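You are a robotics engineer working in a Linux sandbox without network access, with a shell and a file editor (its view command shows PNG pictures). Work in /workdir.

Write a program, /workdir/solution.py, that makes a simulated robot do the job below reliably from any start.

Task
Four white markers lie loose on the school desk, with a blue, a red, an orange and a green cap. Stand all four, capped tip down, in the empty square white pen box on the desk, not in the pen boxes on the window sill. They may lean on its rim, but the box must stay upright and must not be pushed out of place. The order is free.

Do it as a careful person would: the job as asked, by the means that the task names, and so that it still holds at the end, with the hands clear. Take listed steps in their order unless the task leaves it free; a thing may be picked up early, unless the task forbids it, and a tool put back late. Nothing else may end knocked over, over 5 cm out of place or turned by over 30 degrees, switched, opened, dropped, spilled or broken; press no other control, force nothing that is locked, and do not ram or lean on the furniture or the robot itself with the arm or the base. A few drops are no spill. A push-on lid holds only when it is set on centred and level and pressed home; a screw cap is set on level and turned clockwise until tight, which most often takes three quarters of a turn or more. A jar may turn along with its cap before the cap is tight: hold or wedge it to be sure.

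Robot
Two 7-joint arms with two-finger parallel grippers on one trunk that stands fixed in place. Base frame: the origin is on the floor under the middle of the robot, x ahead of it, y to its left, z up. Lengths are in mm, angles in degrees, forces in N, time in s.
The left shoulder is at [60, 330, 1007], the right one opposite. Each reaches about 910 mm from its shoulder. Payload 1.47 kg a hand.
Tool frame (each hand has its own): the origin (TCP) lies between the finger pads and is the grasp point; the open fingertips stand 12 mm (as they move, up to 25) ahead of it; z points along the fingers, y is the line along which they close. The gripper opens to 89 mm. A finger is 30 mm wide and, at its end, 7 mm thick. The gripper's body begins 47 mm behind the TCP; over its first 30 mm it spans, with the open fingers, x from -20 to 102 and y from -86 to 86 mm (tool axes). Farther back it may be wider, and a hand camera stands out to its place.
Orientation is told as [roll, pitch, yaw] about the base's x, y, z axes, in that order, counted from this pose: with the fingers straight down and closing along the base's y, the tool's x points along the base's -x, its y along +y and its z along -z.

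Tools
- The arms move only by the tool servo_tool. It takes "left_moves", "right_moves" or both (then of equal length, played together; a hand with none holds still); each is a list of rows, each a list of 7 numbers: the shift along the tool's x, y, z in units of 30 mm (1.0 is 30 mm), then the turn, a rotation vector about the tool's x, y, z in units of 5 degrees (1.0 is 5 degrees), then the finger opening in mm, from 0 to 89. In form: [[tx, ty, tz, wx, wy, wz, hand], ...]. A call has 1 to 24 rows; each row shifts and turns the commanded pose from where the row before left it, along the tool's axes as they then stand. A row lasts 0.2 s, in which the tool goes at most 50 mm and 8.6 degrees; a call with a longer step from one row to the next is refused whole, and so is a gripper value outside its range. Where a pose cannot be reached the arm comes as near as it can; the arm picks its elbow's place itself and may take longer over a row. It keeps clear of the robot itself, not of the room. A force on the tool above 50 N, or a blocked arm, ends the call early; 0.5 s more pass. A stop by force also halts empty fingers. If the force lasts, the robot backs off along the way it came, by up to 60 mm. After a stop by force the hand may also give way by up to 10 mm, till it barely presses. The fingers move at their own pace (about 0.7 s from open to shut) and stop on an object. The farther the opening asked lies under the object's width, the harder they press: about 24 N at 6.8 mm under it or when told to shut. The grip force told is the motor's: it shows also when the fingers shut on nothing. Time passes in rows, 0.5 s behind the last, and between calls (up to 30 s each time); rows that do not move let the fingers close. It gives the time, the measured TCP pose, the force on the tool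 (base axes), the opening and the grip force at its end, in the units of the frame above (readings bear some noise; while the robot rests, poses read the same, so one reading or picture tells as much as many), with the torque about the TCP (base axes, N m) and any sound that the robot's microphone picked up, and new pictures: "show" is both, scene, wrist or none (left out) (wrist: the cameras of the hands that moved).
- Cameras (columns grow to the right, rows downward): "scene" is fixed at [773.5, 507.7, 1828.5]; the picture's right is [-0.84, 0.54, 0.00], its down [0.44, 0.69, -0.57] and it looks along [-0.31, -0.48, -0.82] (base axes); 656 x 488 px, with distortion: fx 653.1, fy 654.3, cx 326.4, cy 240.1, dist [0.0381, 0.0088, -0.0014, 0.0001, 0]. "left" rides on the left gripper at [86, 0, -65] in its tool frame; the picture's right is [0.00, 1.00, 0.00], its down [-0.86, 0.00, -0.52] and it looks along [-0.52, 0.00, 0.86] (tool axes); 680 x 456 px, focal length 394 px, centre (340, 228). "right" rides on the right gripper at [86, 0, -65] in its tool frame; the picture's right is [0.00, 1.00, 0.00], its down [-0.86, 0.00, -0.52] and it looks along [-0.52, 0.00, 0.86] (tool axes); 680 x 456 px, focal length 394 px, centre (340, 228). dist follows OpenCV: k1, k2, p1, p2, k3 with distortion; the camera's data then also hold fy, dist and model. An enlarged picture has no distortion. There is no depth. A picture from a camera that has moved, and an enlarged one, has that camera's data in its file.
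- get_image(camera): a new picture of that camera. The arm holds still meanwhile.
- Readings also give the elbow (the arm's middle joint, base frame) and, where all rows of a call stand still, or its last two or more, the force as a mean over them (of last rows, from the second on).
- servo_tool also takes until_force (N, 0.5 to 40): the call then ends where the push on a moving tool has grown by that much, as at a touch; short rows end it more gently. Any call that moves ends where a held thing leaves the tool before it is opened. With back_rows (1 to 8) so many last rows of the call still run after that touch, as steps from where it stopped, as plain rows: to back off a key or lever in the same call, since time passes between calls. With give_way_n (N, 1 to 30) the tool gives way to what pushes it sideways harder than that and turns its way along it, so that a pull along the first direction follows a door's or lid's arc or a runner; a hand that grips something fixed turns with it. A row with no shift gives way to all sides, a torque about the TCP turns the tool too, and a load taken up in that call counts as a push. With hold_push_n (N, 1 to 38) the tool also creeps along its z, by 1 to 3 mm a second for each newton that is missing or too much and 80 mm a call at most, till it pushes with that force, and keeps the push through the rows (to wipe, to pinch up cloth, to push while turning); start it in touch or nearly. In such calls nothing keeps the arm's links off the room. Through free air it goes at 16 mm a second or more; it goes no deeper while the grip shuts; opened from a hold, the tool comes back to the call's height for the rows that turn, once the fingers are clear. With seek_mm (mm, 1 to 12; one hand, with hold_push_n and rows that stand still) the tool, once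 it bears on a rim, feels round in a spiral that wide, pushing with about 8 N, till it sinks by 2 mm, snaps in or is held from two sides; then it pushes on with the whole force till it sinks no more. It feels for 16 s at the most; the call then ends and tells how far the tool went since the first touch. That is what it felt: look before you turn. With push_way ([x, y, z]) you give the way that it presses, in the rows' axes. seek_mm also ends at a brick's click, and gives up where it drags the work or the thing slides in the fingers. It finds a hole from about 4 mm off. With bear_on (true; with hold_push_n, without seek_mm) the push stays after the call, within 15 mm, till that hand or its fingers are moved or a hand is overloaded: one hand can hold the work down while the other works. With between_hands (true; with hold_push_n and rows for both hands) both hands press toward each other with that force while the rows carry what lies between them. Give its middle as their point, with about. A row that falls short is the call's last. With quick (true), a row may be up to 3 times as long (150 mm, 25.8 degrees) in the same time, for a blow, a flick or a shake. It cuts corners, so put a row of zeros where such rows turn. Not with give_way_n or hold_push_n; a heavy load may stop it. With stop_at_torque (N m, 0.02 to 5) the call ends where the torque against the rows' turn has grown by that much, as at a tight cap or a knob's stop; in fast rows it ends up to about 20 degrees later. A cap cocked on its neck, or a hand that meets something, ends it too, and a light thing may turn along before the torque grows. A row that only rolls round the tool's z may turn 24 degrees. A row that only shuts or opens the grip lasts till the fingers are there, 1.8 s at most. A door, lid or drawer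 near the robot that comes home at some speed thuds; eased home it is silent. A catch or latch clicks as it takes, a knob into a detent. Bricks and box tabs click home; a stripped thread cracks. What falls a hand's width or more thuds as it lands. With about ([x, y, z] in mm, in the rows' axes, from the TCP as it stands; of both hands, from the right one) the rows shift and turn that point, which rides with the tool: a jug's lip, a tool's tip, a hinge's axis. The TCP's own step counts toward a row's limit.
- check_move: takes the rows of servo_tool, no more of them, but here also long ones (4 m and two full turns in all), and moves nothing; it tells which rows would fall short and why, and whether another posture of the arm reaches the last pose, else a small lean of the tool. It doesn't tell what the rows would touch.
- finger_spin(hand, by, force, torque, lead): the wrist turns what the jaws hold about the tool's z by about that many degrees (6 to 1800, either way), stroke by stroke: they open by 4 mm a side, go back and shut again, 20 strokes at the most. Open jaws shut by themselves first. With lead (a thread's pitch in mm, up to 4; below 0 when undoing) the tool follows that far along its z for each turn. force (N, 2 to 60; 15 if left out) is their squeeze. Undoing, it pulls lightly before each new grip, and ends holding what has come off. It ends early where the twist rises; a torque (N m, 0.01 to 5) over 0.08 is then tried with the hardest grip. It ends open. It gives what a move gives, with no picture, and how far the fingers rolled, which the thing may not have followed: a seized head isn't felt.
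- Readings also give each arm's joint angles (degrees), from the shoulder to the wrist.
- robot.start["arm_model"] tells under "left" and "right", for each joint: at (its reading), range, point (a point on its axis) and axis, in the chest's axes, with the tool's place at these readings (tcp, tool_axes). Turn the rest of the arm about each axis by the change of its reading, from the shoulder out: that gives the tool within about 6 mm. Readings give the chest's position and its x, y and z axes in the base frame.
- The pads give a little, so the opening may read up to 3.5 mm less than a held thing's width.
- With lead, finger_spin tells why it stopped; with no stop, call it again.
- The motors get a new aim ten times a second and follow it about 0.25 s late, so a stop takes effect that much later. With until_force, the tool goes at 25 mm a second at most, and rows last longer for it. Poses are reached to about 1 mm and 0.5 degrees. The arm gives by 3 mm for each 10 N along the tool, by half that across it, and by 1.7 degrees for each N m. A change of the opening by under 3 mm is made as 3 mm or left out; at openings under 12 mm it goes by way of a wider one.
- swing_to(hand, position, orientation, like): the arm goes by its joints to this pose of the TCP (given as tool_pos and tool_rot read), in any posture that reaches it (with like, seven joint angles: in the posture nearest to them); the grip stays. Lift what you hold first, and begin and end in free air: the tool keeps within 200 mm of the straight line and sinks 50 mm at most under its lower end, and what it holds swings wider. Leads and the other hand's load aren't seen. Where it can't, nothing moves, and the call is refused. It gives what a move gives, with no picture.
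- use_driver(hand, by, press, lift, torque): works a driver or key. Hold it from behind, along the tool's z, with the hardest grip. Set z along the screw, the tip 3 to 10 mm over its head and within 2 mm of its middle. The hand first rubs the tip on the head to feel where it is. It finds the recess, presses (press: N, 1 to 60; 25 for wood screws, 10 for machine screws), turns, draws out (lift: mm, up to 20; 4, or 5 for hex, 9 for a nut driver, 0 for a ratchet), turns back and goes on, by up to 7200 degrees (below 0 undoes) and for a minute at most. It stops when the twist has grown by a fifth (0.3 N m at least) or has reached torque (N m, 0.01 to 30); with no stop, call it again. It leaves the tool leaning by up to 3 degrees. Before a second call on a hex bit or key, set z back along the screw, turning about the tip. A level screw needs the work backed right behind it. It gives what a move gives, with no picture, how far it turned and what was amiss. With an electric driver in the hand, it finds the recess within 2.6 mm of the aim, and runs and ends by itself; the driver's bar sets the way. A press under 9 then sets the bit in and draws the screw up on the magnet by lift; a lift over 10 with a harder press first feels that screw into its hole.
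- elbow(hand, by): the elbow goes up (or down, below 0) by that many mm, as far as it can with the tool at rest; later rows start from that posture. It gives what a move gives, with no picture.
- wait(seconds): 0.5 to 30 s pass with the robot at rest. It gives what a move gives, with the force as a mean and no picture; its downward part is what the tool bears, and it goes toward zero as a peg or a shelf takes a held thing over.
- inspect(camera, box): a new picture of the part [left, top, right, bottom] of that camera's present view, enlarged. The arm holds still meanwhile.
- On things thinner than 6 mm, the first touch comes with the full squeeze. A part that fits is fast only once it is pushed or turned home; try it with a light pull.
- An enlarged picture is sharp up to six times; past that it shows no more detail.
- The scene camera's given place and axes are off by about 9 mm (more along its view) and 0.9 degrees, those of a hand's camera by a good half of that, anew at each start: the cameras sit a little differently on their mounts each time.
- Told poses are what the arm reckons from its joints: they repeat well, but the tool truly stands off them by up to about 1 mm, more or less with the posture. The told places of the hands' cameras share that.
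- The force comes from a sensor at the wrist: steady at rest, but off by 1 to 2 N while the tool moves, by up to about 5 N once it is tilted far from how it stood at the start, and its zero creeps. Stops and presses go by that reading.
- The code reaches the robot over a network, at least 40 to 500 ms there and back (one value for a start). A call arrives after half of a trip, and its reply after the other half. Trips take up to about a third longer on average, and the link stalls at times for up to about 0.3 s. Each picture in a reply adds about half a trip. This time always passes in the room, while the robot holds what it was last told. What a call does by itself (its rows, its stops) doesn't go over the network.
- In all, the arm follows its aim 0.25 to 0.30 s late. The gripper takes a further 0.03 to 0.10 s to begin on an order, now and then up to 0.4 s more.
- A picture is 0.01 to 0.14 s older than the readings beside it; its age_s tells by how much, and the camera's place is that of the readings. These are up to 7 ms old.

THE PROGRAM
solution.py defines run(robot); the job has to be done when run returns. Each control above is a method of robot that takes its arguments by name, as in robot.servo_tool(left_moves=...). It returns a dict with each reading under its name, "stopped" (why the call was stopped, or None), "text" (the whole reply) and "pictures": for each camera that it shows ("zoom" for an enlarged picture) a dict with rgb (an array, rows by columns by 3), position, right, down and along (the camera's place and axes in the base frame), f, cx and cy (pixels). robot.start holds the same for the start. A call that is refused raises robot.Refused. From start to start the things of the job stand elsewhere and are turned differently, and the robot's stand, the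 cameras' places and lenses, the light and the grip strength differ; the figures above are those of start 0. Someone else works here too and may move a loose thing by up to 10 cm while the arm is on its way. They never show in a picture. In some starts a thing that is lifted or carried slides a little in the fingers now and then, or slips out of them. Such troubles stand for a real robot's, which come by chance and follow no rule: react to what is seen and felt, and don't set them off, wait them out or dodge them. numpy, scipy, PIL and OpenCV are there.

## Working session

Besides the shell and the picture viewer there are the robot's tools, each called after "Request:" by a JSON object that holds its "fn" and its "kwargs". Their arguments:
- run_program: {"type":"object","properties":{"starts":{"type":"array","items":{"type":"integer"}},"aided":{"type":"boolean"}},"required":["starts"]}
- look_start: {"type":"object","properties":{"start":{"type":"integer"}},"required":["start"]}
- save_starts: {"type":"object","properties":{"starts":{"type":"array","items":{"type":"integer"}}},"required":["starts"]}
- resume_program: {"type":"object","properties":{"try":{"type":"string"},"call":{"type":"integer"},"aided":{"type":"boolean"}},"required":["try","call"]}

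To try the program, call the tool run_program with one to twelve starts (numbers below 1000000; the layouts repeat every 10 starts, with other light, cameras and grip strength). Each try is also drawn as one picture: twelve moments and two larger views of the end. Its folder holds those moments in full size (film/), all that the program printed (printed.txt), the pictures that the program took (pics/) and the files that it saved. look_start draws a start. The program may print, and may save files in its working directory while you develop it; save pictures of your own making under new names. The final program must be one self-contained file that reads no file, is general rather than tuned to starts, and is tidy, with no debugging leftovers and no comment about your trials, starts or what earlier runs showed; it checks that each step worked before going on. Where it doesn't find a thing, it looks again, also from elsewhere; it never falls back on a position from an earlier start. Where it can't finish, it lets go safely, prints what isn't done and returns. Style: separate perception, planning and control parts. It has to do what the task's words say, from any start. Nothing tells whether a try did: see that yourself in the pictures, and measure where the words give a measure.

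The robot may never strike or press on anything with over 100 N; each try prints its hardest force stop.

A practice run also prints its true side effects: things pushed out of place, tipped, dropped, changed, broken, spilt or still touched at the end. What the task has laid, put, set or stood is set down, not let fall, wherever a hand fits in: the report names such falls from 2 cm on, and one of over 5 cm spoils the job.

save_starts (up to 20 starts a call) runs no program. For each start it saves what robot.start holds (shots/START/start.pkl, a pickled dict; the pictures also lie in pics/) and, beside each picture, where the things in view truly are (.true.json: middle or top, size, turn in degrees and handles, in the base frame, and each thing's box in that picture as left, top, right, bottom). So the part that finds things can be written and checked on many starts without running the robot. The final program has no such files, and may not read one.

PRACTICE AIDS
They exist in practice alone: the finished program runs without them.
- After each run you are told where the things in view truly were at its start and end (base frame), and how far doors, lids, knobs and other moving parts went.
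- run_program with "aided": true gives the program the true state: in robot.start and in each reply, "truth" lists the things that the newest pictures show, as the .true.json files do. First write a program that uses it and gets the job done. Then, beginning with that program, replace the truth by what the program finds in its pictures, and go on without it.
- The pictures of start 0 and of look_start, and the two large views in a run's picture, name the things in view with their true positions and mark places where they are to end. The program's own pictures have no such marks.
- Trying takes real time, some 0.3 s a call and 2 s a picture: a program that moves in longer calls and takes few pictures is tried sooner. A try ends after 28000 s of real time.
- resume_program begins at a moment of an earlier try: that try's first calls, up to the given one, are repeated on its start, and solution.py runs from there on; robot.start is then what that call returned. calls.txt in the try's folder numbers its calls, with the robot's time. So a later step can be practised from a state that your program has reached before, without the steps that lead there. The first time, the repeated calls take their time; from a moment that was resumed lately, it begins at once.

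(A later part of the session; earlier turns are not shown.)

```bash
cd /workdir; ls; wc -l src/*.py; cat build.sh; cat src/a_head.py
```

```text
__pycache__
build.sh
dev
pics
runs
shots
solution.py
src
src_v1
start0
  193 src/a_head.py
  495 src/b_perc.py
  402 src/c_plan.py
  375 src/d_ctrl.py
 1465 total
#!/bin/sh
cd /workdir
cat src/a_head.py src/b_perc.py src/c_plan.py src/d_ctrl.py > dev/P.py
if [ "$1" = dev ]; then cat dev/P.py dev/wrap.py > solution.py; else cp dev/P.py solution.py; fi
python3 -m py_compile solution.py && wc -l solution.py
"""Stand the four markers, cap down, in the white pen box on the desk.

Each marker is pinched near its tail from above, tipped upright low over the desk, carried over
the box and set down on the box's floor so that it leans into a place of its own. The free hand
watches the box and the marker from the side. Lengths are in mm and angles in degrees.
"""
import copy
import itertools
from dataclasses import dataclass, field, replace

import cv2
import numpy as np
from scipy.optimize import least_squares
from scipy.spatial.transform import Rotation

# ======================================================================================
# Shapes and geometry
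# ======================================================================================

HANDS = ("left", "right")
SIDE = {"left": 1, "right": -1}
OTHER = {"left": "right", "right": "left"}
COLOURS = ("red", "orange", "green", "blue")
UP = np.array([0.0, 0.0, 1.0])

MARKER_LENGTH, MARKER_RADIUS, CAP_LENGTH, BARREL_RADIUS = 129.0, 8.1, 43.0, 7.6
BOX_HALF, BOX_HEIGHT, BOX_WALL, BOX_FLOOR = 37.5, 100.0, 2.5, 3.5

TOOL_DOWN = np.diag([-1.0, 1.0, -1.0])
CAMERA_PLACE = np.array([86.0, 0.0, -65.0])
CAMERA_AXES = np.array([[0.0, 1.0, 0.0], [-0.8556, 0.0, -0.5176], [-0.5176, 0.0, 0.8556]]).T


def unit(v):
    v = np.asarray(v, float)
    return v / np.maximum(np.linalg.norm(v, axis=-1, keepdims=True), 1e-9)


def dot(a, b):
    return (a * b).sum(-1, keepdims=True)


def heading(yaw):
    """The level unit vector(s) at this yaw."""
    a = np.radians(yaw)
    return np.stack([np.cos(a), np.sin(a), np.zeros_like(a)], -1)


def yaw_of(v):
    return float(np.degrees(np.arctan2(v[1], v[0])))


def wrap(angle, period=360.0):
    return (angle + period / 2) % period - period / 2


def turn(axis, angle):
    return Rotation.from_rotvec(unit(axis) * np.radians(angle)).as_matrix()


def turn_between(a, b):
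    """The smallest rotation that takes the unit vector a to b."""
    return turn(np.cross(a, b), np.degrees(np.arccos(np.clip(a @ b, -1, 1))))


def grid(*ranges):
    return np.stack(np.meshgrid(*ranges, indexing="ij"), -1).reshape(-1, len(ranges)).astype(float)


def ramp(x, low, high):
    """0 at low, 1 at high, straight in between."""
    return np.clip((x - low) / (high - low), 0, 1)


@dataclass
class Pose:
    """A place and its axes (the columns) in the base frame."""
    place: np.ndarray
    axes: np.ndarray

    def to_base(self, points):
        return points @ self.axes.T + self.place

    def to_local(self, points):
        return (points - self.place) @ self.axes

    def shifted(self, by):
        return Pose(self.place + by, self.axes)

    def apart(self, other):
        """Distance and angle to another pose."""
        angle = Rotation.from_matrix(self.axes.T @ other.axes).magnitude()
        return float(np.linalg.norm(other.place - self.place)), float(np.degrees(angle))

    def way_to(self, other, step, angle_step):
        """Evenly spaced poses from here (left out) to another pose."""
        distance, angle = self.apart(other)
        count = int(max(1, np.ceil(distance / step), np.ceil(angle / angle_step)))
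        spin = Rotation.from_matrix(self.axes.T @ other.axes).as_rotvec()
        return [Pose(self.place + (other.place - self.place) * t,
                     self.axes @ Rotation.from_rotvec(spin * t).as_matrix())
                for t in np.arange(1, count + 1) / count]


@dataclass
class Marker:
    """The middle of the cap's end, and the direction from there to the tail."""
    tip: np.ndarray
    axis: np.ndarray

    def at(self, along):
        return self.tip + np.multiply.outer(along, self.axis)

    @property
    def middle(self):
        return self.at(MARKER_LENGTH / 2)

    @property
    def rise(self):
        """The tail's elevation as seen from the tip."""
        return float(np.degrees(np.arctan2(self.axis[2], np.hypot(*self.axis[:2]))))

    def to_base(self, pose):
        return Marker(pose.to_base(self.tip), pose.axes @ self.axis)

    def to_local(self, pose):
        return Marker(pose.to_local(self.tip), self.axis @ pose.axes)

    def apart(self, other):
        """How far the ends lie from another marker's, at the most."""
        ends = np.array([0.0, MARKER_LENGTH])
        return float(np.linalg.norm(self.at(ends) - other.at(ends), axis=1).max())


@dataclass
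class Box:
    """The middle of the pen box's underside, and the yaw of one of its sides."""
    foot: np.ndarray
    yaw: float

    @property
    def pose(self):
        return Pose(self.foot, turn(UP, self.yaw))


@dataclass
class Scene:
    """What is known of the desk and the things on it."""
    desk: float                                   # its height
    box: Box
    loose: dict                                   # the markers outside the box, by colour
    spots: list                                   # where markers lay at first, so the desk is bare there
    standing: list = field(default_factory=list)  # the markers in the box, in its frame
    bumps: list = field(default_factory=list)     # points where the fingers met something unseen


def in_hand(rows):
    """Rows of [grip's distance from the tail, y, z, droop] as tips and axes in the tool frame."""
    droop = np.radians(rows[:, 3])
    axes = -np.stack([np.cos(droop), np.zeros_like(droop), np.sin(droop)], -1)
    return rows[:, :3] * [0, 1, 1] - axes * (MARKER_LENGTH - rows[:, :1]), axes


def fingertip_ahead(opening):
    """How far the fingertips stand ahead of the TCP."""
    return 25.0 - 13.0 * (opening / 89.0) ** 2.7


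def hand_blocks(opening):
    """The hand as blocks [lowest corner, highest corner] in its tool frame, fingers first."""
    gap, end = opening / 2, fingertip_ahead(opening)
    finger = np.array([[[-15, gap, end - 11], [15, gap + 7, end]],
                       [[-15, gap, end - 45], [15, gap + 14, end - 11]],
                       [[-15, gap + 4, -47], [15, gap + 20, end - 36]],
                       [[-8, gap + 14, -70], [8, min(gap + 54, 86), end - 52]]])
    mirrored = np.sort(finger * [1, -1, 1], axis=1)
    body = np.array([[[-20, -57, -77], [28, 57, -47]],
                     [[-28, -55, -110], [32, 55, -77]],
                     [[-38, -60, -180], [38, 60, -110]],
                     [[-57, -18, -125], [-28, 18, -84]],
                     [[32, -7, -132], [80, 7, -92]],
                     [[78, -16, -80], [103, 16, -65]],
                     [[78, -16, -101], [111, 16, -80]]])
    return np.concatenate([finger, mirrored, body])


FINGER_BLOCKS = 8


def block_corners(blocks):
    pick = grid([0, 1], [0, 1], [0, 1])
    return blocks[:, :1] * (1 - pick) + blocks[:, 1:] * pick
```

```bash
cd /workdir; cat src/b_perc.py
```

```text
# ======================================================================================
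# Perception
# ======================================================================================

CAP_COLOURS = {"red": (0, 11, 0.47), "orange": (26, 14, 0.49),  # hue, its spread, least saturation
               "green": (125, 38, 0.32), "blue": (228, 28, 0.32)}
MARKER_SEEN, HELD_SEEN, STANDING_SEEN, BOX_SEEN = 0.3, 0.4, 0.44, 0.36  # the least matches that count


class Camera:
    """What is learned about a hand camera: how it sits on its mount, and its colour cast."""

    def __init__(self):
        self.shift, self.twist, self.white = np.zeros(3), np.zeros(3), np.ones(3, np.float32)

    def learn_white(self, views):
        """White is the least warm of the bright and nearly grey colours in view."""
        pixels = np.concatenate([cv2.blur(v.rgb, (3, 3))[::3, ::3].reshape(-1, 3) for v in views]) + 1.0
        red, green, blue = np.log(pixels).T
        warmth, tint = red - blue, green - (red + blue) / 2
        grey = (np.abs(tint) < 0.06) & (warmth > -0.35) & (green > np.median(green)) & (pixels.max(1) < 252)
        if grey.sum() > 100:
            low, high = np.percentile(warmth[grey], [2, 12])
            white = pixels[grey & (warmth >= low) & (warmth <= high)].mean(0)
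            self.white = (white / white.mean()).astype(np.float32)
        for view in views:
            view.layers.clear()


class View:
    """One picture of a hand camera. Blocks in the way, given by their corners, are masked out."""

    def __init__(self, picture, camera, blocks):
        self.rgb = np.ascontiguousarray(picture["rgb"])
        self.camera, self.blocks = camera, blocks
        self.f, self.centre = float(picture["f"]), np.array([picture["cx"], picture["cy"]]) - 0.5
        self.told = Pose(np.array(picture["position"], float),
                         np.array([picture["right"], picture["down"], picture["along"]], float).T)
        self.layers = {}

    def without(self, box):
        """This view with the box masked out as well."""
        corners = box.pose.to_base(grid([-BOX_HALF, BOX_HALF], [-BOX_HALF, BOX_HALF], [0, BOX_HEIGHT]))
        view = copy.copy(self)
        view.blocks, view.layers = [*self.blocks, corners], {}
        return view

    @property
    def pose(self):
        twist = Rotation.from_rotvec(self.camera.twist, degrees=True).as_matrix()
        return Pose(self.told.to_base(self.camera.shift), self.told.axes @ twist)

    def project(self, points):
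        local = self.pose.to_local(points)
        pixels = local[..., :2] * (self.f / np.maximum(local[..., 2:], 1.0)) + self.centre
        return np.where(local[..., 2:] > 1.0, np.clip(pixels, -2000, 2000), -2000).astype(np.float32)

    def on_level(self, pixels, height):
        """Where the rays of these pixels come down to a height; those that don't are left out."""
        pose = self.pose
        rays = np.c_[(pixels - self.centre) / self.f, np.ones(len(pixels))] @ pose.axes.T
        rays = rays[rays[:, 2] < -0.2]
        return pose.place + rays * (height - pose.place[2]) / rays[:, 2:]

    def layer(self, name, blur=0.0):
        """The picture as 'colour', 'lines', 'open' (not masked out), 'white' or a cap's colour."""
        if (name, blur) not in self.layers:
            self.layers[name, blur] = (cv2.GaussianBlur(self.layer(name), (0, 0), blur) if blur
                                       else self._make_layer(name).astype(np.float32))
        return self.layers[name, blur]

    def sample(self, name, pixels, blur=0.0):
        flat = pixels.reshape(-1, 2)
        padded = np.concatenate([flat, np.zeros((512 - len(flat) % 512, 2), np.float32)]).reshape(-1, 512, 2)
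        layer = self.layer(name, blur)
        values = cv2.remap(layer, padded, None, cv2.INTER_LINEAR)
        return values.reshape(-1, *layer.shape[2:])[:len(flat)].reshape(*pixels.shape[:-1], *layer.shape[2:])

    def _make_layer(self, name):
        if name == "colour":
            return self.rgb / self.camera.white
        if name == "open":
            return self._not_hidden()
        if name == "lines":
            return self._lines()
        colour = self.layer("colour", 0.8)
        if name == "white":
            red, green, blue = np.moveaxis(np.log(colour + 4), -1, 0)
            return (ramp(red - blue, 0.42, 0.2) * ramp(red - blue, -0.45, -0.25)
                    * ramp(np.abs(green - (red + blue) / 2), 0.16, 0.08) * ramp(colour[..., 1], 15, 35))
        hue, saturation, value = np.moveaxis(cv2.cvtColor(colour, cv2.COLOR_RGB2HSV), -1, 0)
        middle, spread, least = CAP_COLOURS[name]
        return (ramp(np.abs(wrap(hue - middle)), spread + 3, spread - 3)
                * ramp(saturation, least - 0.07, least + 0.07) * ramp(value, 25, 50))

    def _not_hidden(self):
        hidden = np.zeros(self.rgb.shape[:2], np.uint8)
        for corners in self.blocks:
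            if self.pose.to_local(corners)[:, 2].min() > 25:
                cv2.fillConvexPoly(hidden, cv2.convexHull(self.project(corners).astype(np.int32)), 1)
        hidden = cv2.dilate(hidden, np.ones((5, 5), np.uint8))
        hidden[[0, -1]] = hidden[:, [0, -1]] = 1
        return 1 - hidden

    def _lines(self):
        """Edges that stand out from their surroundings, as vectors at twice their normal's angle."""
        shade = np.log(self.layer("colour", 0.6) + 25)
        dx, dy = cv2.Scharr(shade, -1, 1, 0) / 32, cv2.Scharr(shade, -1, 0, 1) / 32
        strength = np.sqrt((dx * dx + dy * dy).sum(-1)) + 1e-6
        usual = strength + cv2.GaussianBlur(strength, (0, 0), 3) + 0.01
        return np.dstack([(dx * dx - dy * dy).sum(-1), (2 * dx * dy).sum(-1)]) * (1.4 / strength / usual)[..., None]

    def alignment(self, points, ways, blur, weight):
        """Per row of edge points: how well lines in the picture run their ways, summed, and their number."""
        pixels = self.project(points)
        x, y = np.moveaxis(unit(self.project(points + ways) - pixels), -1, 0)
        lines, seen = self.sample("lines", pixels, blur), self.sample("open", pixels) * weight
        fit = lines[..., 0] * (y * y - x * x) - lines[..., 1] * 2 * x * y
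        return np.stack([(fit * seen).sum(-1), seen.sum(-1)])

    def share(self, name, points):
        """Per row of points: the sum of a layer over those in sight, and their number."""
        pixels = self.project(points)
        seen = self.sample("open", pixels)
        return np.stack([(self.sample(name, pixels) * seen).sum(-1), seen.sum(-1)])

    def contrast(self, points, across, band, weight=1.0):
        """Per row of edge points: the summed contrast across those in sight, and their number."""
        scale = self.f / np.linalg.norm(points[0].mean(0) - self.pose.place)
        band = max(band, 1.2 / scale)
        blur = max(0.7, 2 ** round(np.log2(band * scale / 2)))
        pixels = self.project(np.stack([points - across * band, points + across * band]))
        inner, outer = self.sample("colour", pixels, blur)
        seen = self.sample("open", pixels).min(0) * weight
        change = np.linalg.norm(inner - outer, axis=-1) / ((inner + outer).mean(-1) / 2 + 25)
        return np.stack([(change / (change + 0.3) * seen).sum(-1), seen.sum(-1)])


# ---- The cameras' mounts and the desk's height, from points seen in several pictures ----

class Matches:
    """Pairs of pixels that show the same point in two of the views."""

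    def __init__(self, views):
        self.views = views
        sift = cv2.SIFT_create(2000, contrastThreshold=0.01)
        features = []
        for view in views:
            mask = cv2.erode(view.layer("open").astype(np.uint8), np.ones((15, 15), np.uint8))
            points, marks = sift.detectAndCompute(cv2.cvtColor(view.rgb, cv2.COLOR_RGB2GRAY), mask)
            marks = np.zeros((0, 128), np.float32) if marks is None else marks
            features.append(([(np.array(p.pt) - 0.25 - view.centre) / view.f for p in points],
                             np.sqrt(marks / (marks.sum(1, keepdims=True) + 1e-6))))
        rows = []
        for (i, a), (j, b) in itertools.combinations(enumerate(features), 2):
            if min(len(a[0]), len(b[0])) > 1 and views[i].told.apart(views[j].told)[0] > 30:
                rows += [[i, *a[0][best.queryIdx], 1, j, *b[0][best.trainIdx], 1]
                         for best, second in cv2.BFMatcher().knnMatch(a[1], b[1], k=2)
                         if best.distance < 0.8 * second.distance]
        self.rows = np.array(rows).reshape(-1, 2, 4)

    def rays(self):
        poses = [view.pose for view in self.views]
        index = self.rows[..., 0].astype(int)
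        axes, places = np.array([p.axes for p in poses])[index], np.array([p.place for p in poses])[index]
        return places, unit(np.einsum("nkij,nkj->nki", axes, self.rows[..., 1:]))

    def misses(self):
        """By how many pixels the two rays of each pair miss each other."""
        places, rays = self.rays()
        base = places[:, 1] - places[:, 0]
        spread = np.sqrt((np.cross(rays, base[:, None]) ** 2).sum((1, 2)))
        return self.views[0].f * dot(np.cross(rays[:, 0], rays[:, 1]), base)[:, 0] / spread

    def points(self):
        places, rays = self.rays()
        normal = np.cross(rays[:, 0], rays[:, 1])
        along = dot(np.cross(places[:, 1] - places[:, 0], rays[:, 1]), normal) / (dot(normal, normal) + 1e-9)
        return (places[:, 0] + rays[:, 0] * along)[(np.abs(self.misses()) < 1.5) & (along[:, 0] > 0)]


def calibrate(cameras, views):
    """Correct the cameras' mounts so that the views agree. Gives the points that they show."""
    matches = Matches(views)
    matches.rows = matches.rows[np.abs(matches.misses()) < 20]
    usual = np.tile([4, 4, 4, 0.4, 0.4, 0.4], len(cameras))

    def errors(x, tolerance):
        for camera, mount in zip(cameras, (x * usual).reshape(-1, 6)):
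            camera.shift, camera.twist = mount[:3], mount[3:]
        return np.r_[np.arctan(matches.misses() / tolerance), x / 2]

    x = np.zeros(len(usual))
    for tolerance in (5, 2, 1):
        x = least_squares(errors, x, args=(tolerance,), max_nfev=30).x
    errors(x, 1)
    return matches.points()


def likely_levels(points):
    """The heights at which most of the points lie, the fullest first."""
    heights, levels = points[:, 2], []
    while len(heights) >= 5 and len(levels) < 3:
        near = np.abs(heights - heights[:, None]) < 8
        levels.append(float(np.median(heights[near[near.sum(1).argmax()]])))
        heights = heights[np.abs(heights - levels[-1]) > 30]
    return levels


# ---- Fitting a known shape to pictures ----

def mean_of(sums, least):
    """The mean from each view's (sum, number); it fades where too few points are in sight."""
    total, number = sum(sums)
    return total / np.maximum(number, least * np.sqrt(len(sums)))


def climb(score, start, steps, band):
    """Refine parameters on ever finer grids. score(rows of parameters, band of the edges)."""
    best, steps = np.array(start, float), np.array(steps, float)
    offsets = grid(*[(-2, -1, 0, 1, 2) if step else (0,) for step in steps])
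    offsets = offsets[np.argsort(np.abs(offsets).sum(1), kind="stable")]
    for shrink in (1, 2, 4, 8, 12):
        tried = best + offsets * steps / shrink
        best = tried[score(tried, band / shrink).argmax()]
    return best


def peaks(rows, scores, count, apart):
    """The best rows that differ from each other by more than `apart` in some column."""
    found = []
    while len(rows) and len(found) < count:
        found.append(rows[scores.argmax()])
        keep = (np.abs(rows - found[-1]) > apart).any(1)
        rows, scores = rows[keep], scores[keep]
    return found


def facing(view, tips, axes):
    """The directions across each marker that point toward the camera and sideways."""
    side = unit(np.cross(axes, view.pose.place - tips))
    return np.cross(side, axes), side


def marker_colours(views, colour, tips, axes):
    """0..1 for each supposed marker: its cap has that colour where in sight, and its barrel is white."""
    tips, axes = tips[:, None], axes[:, None]
    cap = tips + axes * np.linspace(4, CAP_LENGTH - 6, 8)[:, None]
    barrel = tips + axes * np.linspace(CAP_LENGTH + 6, MARKER_LENGTH - 10, 8)[:, None]
    caps, barrels = [], []
    for view in views:
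        near, side = facing(view, tips, axes)
        zigzag = near * 7.0 + side * np.tile([-3.5, 3.5], 4)[:, None]
        caps.append(view.share(colour, cap + zigzag))
        barrels.append(view.share("white", barrel + zigzag))
    coloured, number = sum(caps)
    return (coloured + 0.5) / (number + 0.5), mean_of(barrels, 3)


def outline(view, tips, axes):
    """Each marker's two sides and its cross borders, as points and the directions across and along."""
    tips, axes = tips[:, None], axes[:, None]
    stations = np.linspace(4, MARKER_LENGTH - 4, 14)[:, None]
    spine, radius = tips + axes * stations, np.where(stations < CAP_LENGTH, MARKER_RADIUS, BARREL_RADIUS)
    (near, side), to_eye = facing(view, tips, axes), view.pose.place - tips
    graze, ahead = np.minimum(MARKER_RADIUS / dot(to_eye, near), 0.9), dot(to_eye, axes)
    parts = [(spine + out * radius, out, axes)
             for out in (near * graze + sign * side * np.sqrt(1 - graze ** 2) for sign in (-1, 1))]
    arc = np.radians([-36, -18, 0, 18, 36])[:, None]
    rims = np.concatenate([face * near * np.cos(arc) + side * np.sin(arc)
                           for face in (np.sign(ahead), 1, np.sign(MARKER_LENGTH - ahead))], 1)
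    borders = tips + axes * np.repeat([0, CAP_LENGTH, MARKER_LENGTH], len(arc))[:, None]
    parts.append((borders + rims * MARKER_RADIUS, axes, np.cross(axes, rims)))
    return [np.broadcast_arrays(*part) for part in parts]


def marker_edges(views, tips, axes, band):
    """0..1 for each supposed marker: the contrast along its outline and the cap's border."""
    sums = []
    for view in views:
        points, across, _ = (np.concatenate(column, 1) for column in zip(*outline(view, tips, axes)))
        sums.append(view.contrast(points, across, band))
    return mean_of(sums, 20)


def rough_match(views, colour, tips, axes):
    """0..1 for each supposed marker, forgiving of a few mm."""
    cap, barrel = marker_colours(views, colour, tips, axes)
    return cap * barrel * marker_edges(views, tips, axes, 5.0)


def marker_match(views, colour, marker):
    """0..1: the marker's colours are there, and so are lines along all parts of its outline."""
    tips, axes = marker.tip[None], marker.axis[None]
    sums = [[view.alignment(points, along, 1.0, 1.0) for points, _, along in outline(view, tips, axes)]
            for view in views]
    lines = np.prod([mean_of(part, 4).clip(0.01) for part in zip(*sums)]) ** (1 / 3)
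    return float(lines * np.prod(marker_colours(views, colour, tips, axes)))


def posed(rows):
    """Rows of [middle x, y, z, yaw, rise] as tips and axes."""
    rise = np.radians(rows[:, 4:])
    axes = heading(rows[:, 3]) * np.cos(rise) + UP * np.sin(rise)
    return rows[:, :3] - axes * MARKER_LENGTH / 2, axes


def fit_marker(views, colour, guess, height_step=0.0, rise_step=0.0):
    """Refine a marker's place and yaw, with steps also its height and rise. Gives it and its match."""
    def score(rows, band):
        cap, barrel = marker_colours(views, colour, *posed(rows))
        return marker_edges(views, *posed(rows), band) + 0.1 * (cap + barrel)

    row = climb(score, [*guess.middle, yaw_of(guess.axis), guess.rise], [3, 3, height_step, 2.5, rise_step], 3.0)
    marker = Marker(*(column[0] for column in posed(row[None])))
    return marker, marker_match(views, colour, marker)


def guess_marker(view, colour, desk, rise):
    """Rows for the likeliest markers in one view that rest on the desk and rise by that much."""
    yaws = np.arange(0.0, 360.0, 6.0 if rise < 90 else 360.0)
    rows = np.c_[np.zeros((len(yaws), 3)), yaws, np.full(len(yaws), rise)]
    axes, offset = posed(rows)[1], (MARKER_LENGTH - CAP_LENGTH) / 2
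    height = desk + MARKER_RADIUS * np.cos(np.radians(rise)) + MARKER_LENGTH / 2 * abs(axes[0, 2])
    pixels = np.argwhere(view.layer(colour, 2.0) * view.layer("open") > 0.6)[:, ::-1]
    caps = view.on_level(pixels, height - offset * axes[0, 2])
    caps = caps[np.unique(caps[:, :2] // 5, axis=0, return_index=True)[1]]
    caps = caps[np.linalg.norm(caps - view.pose.place, axis=1) < 800]
    white = view.share("white", caps[:, None, None] + axes[:, None] * [[35], [60], [85]])
    cap, way = np.nonzero(mean_of([white], 2) > 0.7)
    rows = np.c_[caps[cap] + axes[way] * offset, rows[way, 3:]]
    return peaks(rows, rough_match([view], colour, *posed(rows)), 4, 25) if len(rows) else []


def find_marker(views, colour, desk, rises, height_step=0.0):
    """The best fit of a marker that rests on the desk at one of these rises, and its match (0..1)."""
    rows = np.array([row for rise in rises for view in views for row in guess_marker(view, colour, desk, rise)])
    if not len(rows):
        return None, 0.0
    rows = np.array(peaks(rows, rough_match(views, colour, *posed(rows)), 6, [12, 12, 12, 12, 5]))
    return max((fit_marker(views, colour, Marker(*guess), height_step) for guess in zip(*posed(rows))),
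               key=lambda fit: fit[1])


def find_stray_marker(views, colour, desk):
    """The marker, however it has come to rest: flat or upright on the desk, or propped up. Or None."""
    plain, plain_match = find_marker(views, colour, desk, (0, 90))
    marker, match = find_marker(views, colour, desk, (0, 10, -10, 22, -22, 40, -40, 55, 70))
    if marker:
        marker, match = fit_marker(views, colour, marker, 4.0, 3.0)
    if plain and (plain_match > match - 0.03 or plain.apart(marker) < 6):
        marker, match = plain, max(match, plain_match)
    return marker if match > MARKER_SEEN else None


def fit_held_marker(views, colour, tool, grip):
    """The marker between the fingers, in the tool frame, and how well it matches (0..1)."""
    def placed(rows):
        tips, axes = in_hand(rows)
        return tool.to_base(tips), axes @ tool.axes.T

    def score(rows, band):
        return marker_edges(views, *placed(rows), band) * (0.5 + marker_colours(views, colour, *placed(rows))[0])

    rows = grid(grip + np.arange(-18, 19, 6), [-2, 0, 2], [13, 19], np.arange(-20, 101, 2))
    fits = np.array([climb(score, row, [2.5, 1, 2.5, 2], 2.0) for row in peaks(rows, score(rows, 2.0), 3, 8)])
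    scores = score(fits, 1.0)
    tips, axes = in_hand(fits * [1, 0, 1, 1])
    return Marker(tips[scores.argmax()], axes[scores.argmax()]), float(scores.max() / 1.5)


def box_edges(views, rows, band):
    """0..1 for each row of [foot x, y, z, yaw]: the contrast along the box's edges in sight."""
    out = heading(rows[:, 3:] + [0, 90, 180, 270])[:, :, None]
    along = np.cross(UP, out)
    foot, top = rows[:, None, None, :3], UP * BOX_HEIGHT
    run = along * np.linspace(-28, 28, 5)[:, None]
    base = foot + out * BOX_HALF + run
    corner = foot + (out + along) * (BOX_HALF - 1) + UP * np.linspace(10, 90, 5)[:, None]
    sums = []
    for view in views:
        eye = view.pose.place
        facing = dot(eye - foot, out) > BOX_HALF
        edges = [(base + top - out * BOX_WALL * facing, along, np.ones_like(facing)),
                 (base, along, facing),
                 (corner, UP, facing != np.roll(facing, -1, axis=1))]
        points = np.concatenate([p for p, _, _ in edges], 2)
        across = np.concatenate([unit(np.cross(way, eye - p)) for p, way, _ in edges], 2)
        shown = np.concatenate([np.broadcast_to(s[..., 0], p.shape[:3]) for p, _, s in edges], 2)
        count = len(rows)
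        sums.append(view.contrast(points.reshape(count, -1, 3), across.reshape(count, -1, 3), band,
                                  shown.reshape(count, -1)))
    return mean_of(sums, 30)


def box_white(views, feet):
    """0..1 for each supposed foot: how white the space looks that the box would fill."""
    inside = grid([-18, 18], [-18, 18], [15, 50, 85])
    return mean_of([view.share("white", feet[:, None] + inside) for view in views], 8)


def fit_box(views, guess):
    """Refine an upright box. Gives it and how well it matches (0..1)."""
    row = climb(lambda rows, band: box_edges(views, rows, band), [*guess.foot, guess.yaw], [3, 3, 0, 4], 4.0)
    match = ramp(box_white(views, row[None, :3]), 0.2, 0.6) * box_edges(views, row[None], 2.0)
    return Box(row[:3], float(row[3])), float(match[0])


def find_box(views, around, radius):
    """The pen box standing on the desk within a radius of a point on it, or None."""
    offsets = grid(*[np.arange(-radius, radius + 1, 8)] * 2, [0])
    feet = around + offsets[np.linalg.norm(offsets, axis=1) <= radius]
    feet = feet[box_white(views, feet) > 0.5]
    if not len(feet):
        return None
    rows = np.concatenate([np.c_[feet, np.full(len(feet), yaw)] for yaw in range(0, 90, 10)])
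    scores = np.concatenate([box_edges(views, part, 6.0) for part in np.array_split(rows, len(rows) // 1500 + 1)])
    box, match = max((fit_box(views, Box(row[:3], row[3])) for row in peaks(rows, scores, 6, 15)),
                     key=lambda fit: fit[1])
    return box if match > BOX_SEEN else None


def standing(rows):
    """Rows of [tip x, y, tail x, y] in the box's frame as tips and axes in that frame."""
    lean = (rows[:, 2:] - rows[:, :2]) / MARKER_LENGTH
    axes = np.c_[lean, np.sqrt(1 - dot(lean, lean))]
    return np.c_[rows[:, :2], np.full(len(rows), BOX_FLOOR + 1.5)], axes


def in_sight(points, eye, markers):
    """Which points, given in the box's frame, are hidden neither by its walls nor by these markers."""
    rays = unit(points - eye)
    at_rim = eye + rays * (BOX_HEIGHT - eye[2]) / rays[..., 2:]
    shown = (points[..., 2] > BOX_HEIGHT + 4) | (np.abs(at_rim[..., :2]).max(-1) < BOX_HALF - 5)
    for marker in markers:
        slant, start = rays @ marker.axis, marker.tip - eye
        along = (slant * (rays @ start) - start @ marker.axis) / (1 - slant ** 2 + 1e-9)
        nearest = marker.at(np.clip(along, 0, MARKER_LENGTH - 3))
        shown &= np.linalg.norm(np.cross(nearest - eye, rays), axis=-1) > BARREL_RADIUS + 2
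    return shown


def standing_match(views, box, rows, others, lowest, blur):
    """0..1 for each supposed marker in the box: lines along both its sides and round its tail."""
    tips, axes = standing(rows)
    tips, axes = tips[:, None], axes[:, None]
    spine, tail = tips + axes * np.linspace(lowest, MARKER_LENGTH - 3, 10)[:, None], tips + axes * MARKER_LENGTH
    circle = heading(np.arange(0.0, 360.0, 30.0))
    radial = unit(circle - axes * dot(circle, axes))
    pose, parts = box.pose, [[], [], []]
    for view in views:
        eye = pose.to_local(view.pose.place)
        side = unit(np.cross(axes, eye - tail)) * BARREL_RADIUS
        outline = ((spine + side, axes), (spine - side, axes), (tail + radial * BARREL_RADIUS, np.cross(axes, radial)))
        for part, (points, ways) in zip(parts, outline):
            part.append(view.alignment(pose.to_base(points), ways @ pose.axes.T, blur, in_sight(points, eye, others)))
    return np.prod([mean_of(part, 7).clip(0.01) for part in parts], axis=0) ** (1 / 3)


def find_standing_markers(views, box):
    """The markers that stand in the box, in its frame. Each one found is left out of the next search."""
    rows = grid(*[np.arange(-24, 25, 16)] * 2, *[np.arange(-44, 45, 2.5)] * 2)
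    rows = rows[np.abs(rows[:, :2] + (rows[:, 2:] - rows[:, :2]) * 0.76).max(1) < BOX_HALF - MARKER_RADIUS + 3]
    found = []

    def score(rows, band):
        return standing_match(views, box, rows, found, 70, 0.8 * (band > 1))

    while len(found) < len(COLOURS):
        guesses = peaks(rows, standing_match(views, box, rows, found, 95, 1.5), 4, [np.inf, np.inf, 6, 6])
        fits = np.array([climb(score, guess, [4, 4, 1, 1], 2.0) for guess in guesses])
        matches = score(fits, 0.0)
        if matches.max() < STANDING_SEEN:
            break
        tips, axes = standing(fits)
        found.append(Marker(tips[matches.argmax()], axes[matches.argmax()]))
    return found


def read_scene(cameras, views):
    """The scene as first seen, or None if the views show no marker or no box."""
    for camera in cameras:
        camera.learn_white([view for view in views if view.camera is camera])
    for level in likely_levels(calibrate(list(cameras), views)):
        fits = {colour: find_marker(views, colour, level, [0], height_step=4.0) for colour in COLOURS}
        found = {colour: marker for colour, (marker, match) in fits.items() if match > MARKER_SEEN}
        if found:
            middle = np.median([marker.middle for marker in found.values()], axis=0) - MARKER_RADIUS * UP
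            box = find_box(views, middle, 450)
            if box:
                loose = {colour: Marker(np.r_[marker.tip[:2], middle[2] + MARKER_RADIUS], marker.axis)
                         for colour, marker in found.items()}
                return Scene(middle[2], Box(box.foot, wrap(box.yaw, 90)), loose, list(loose.values()))
    return None
```

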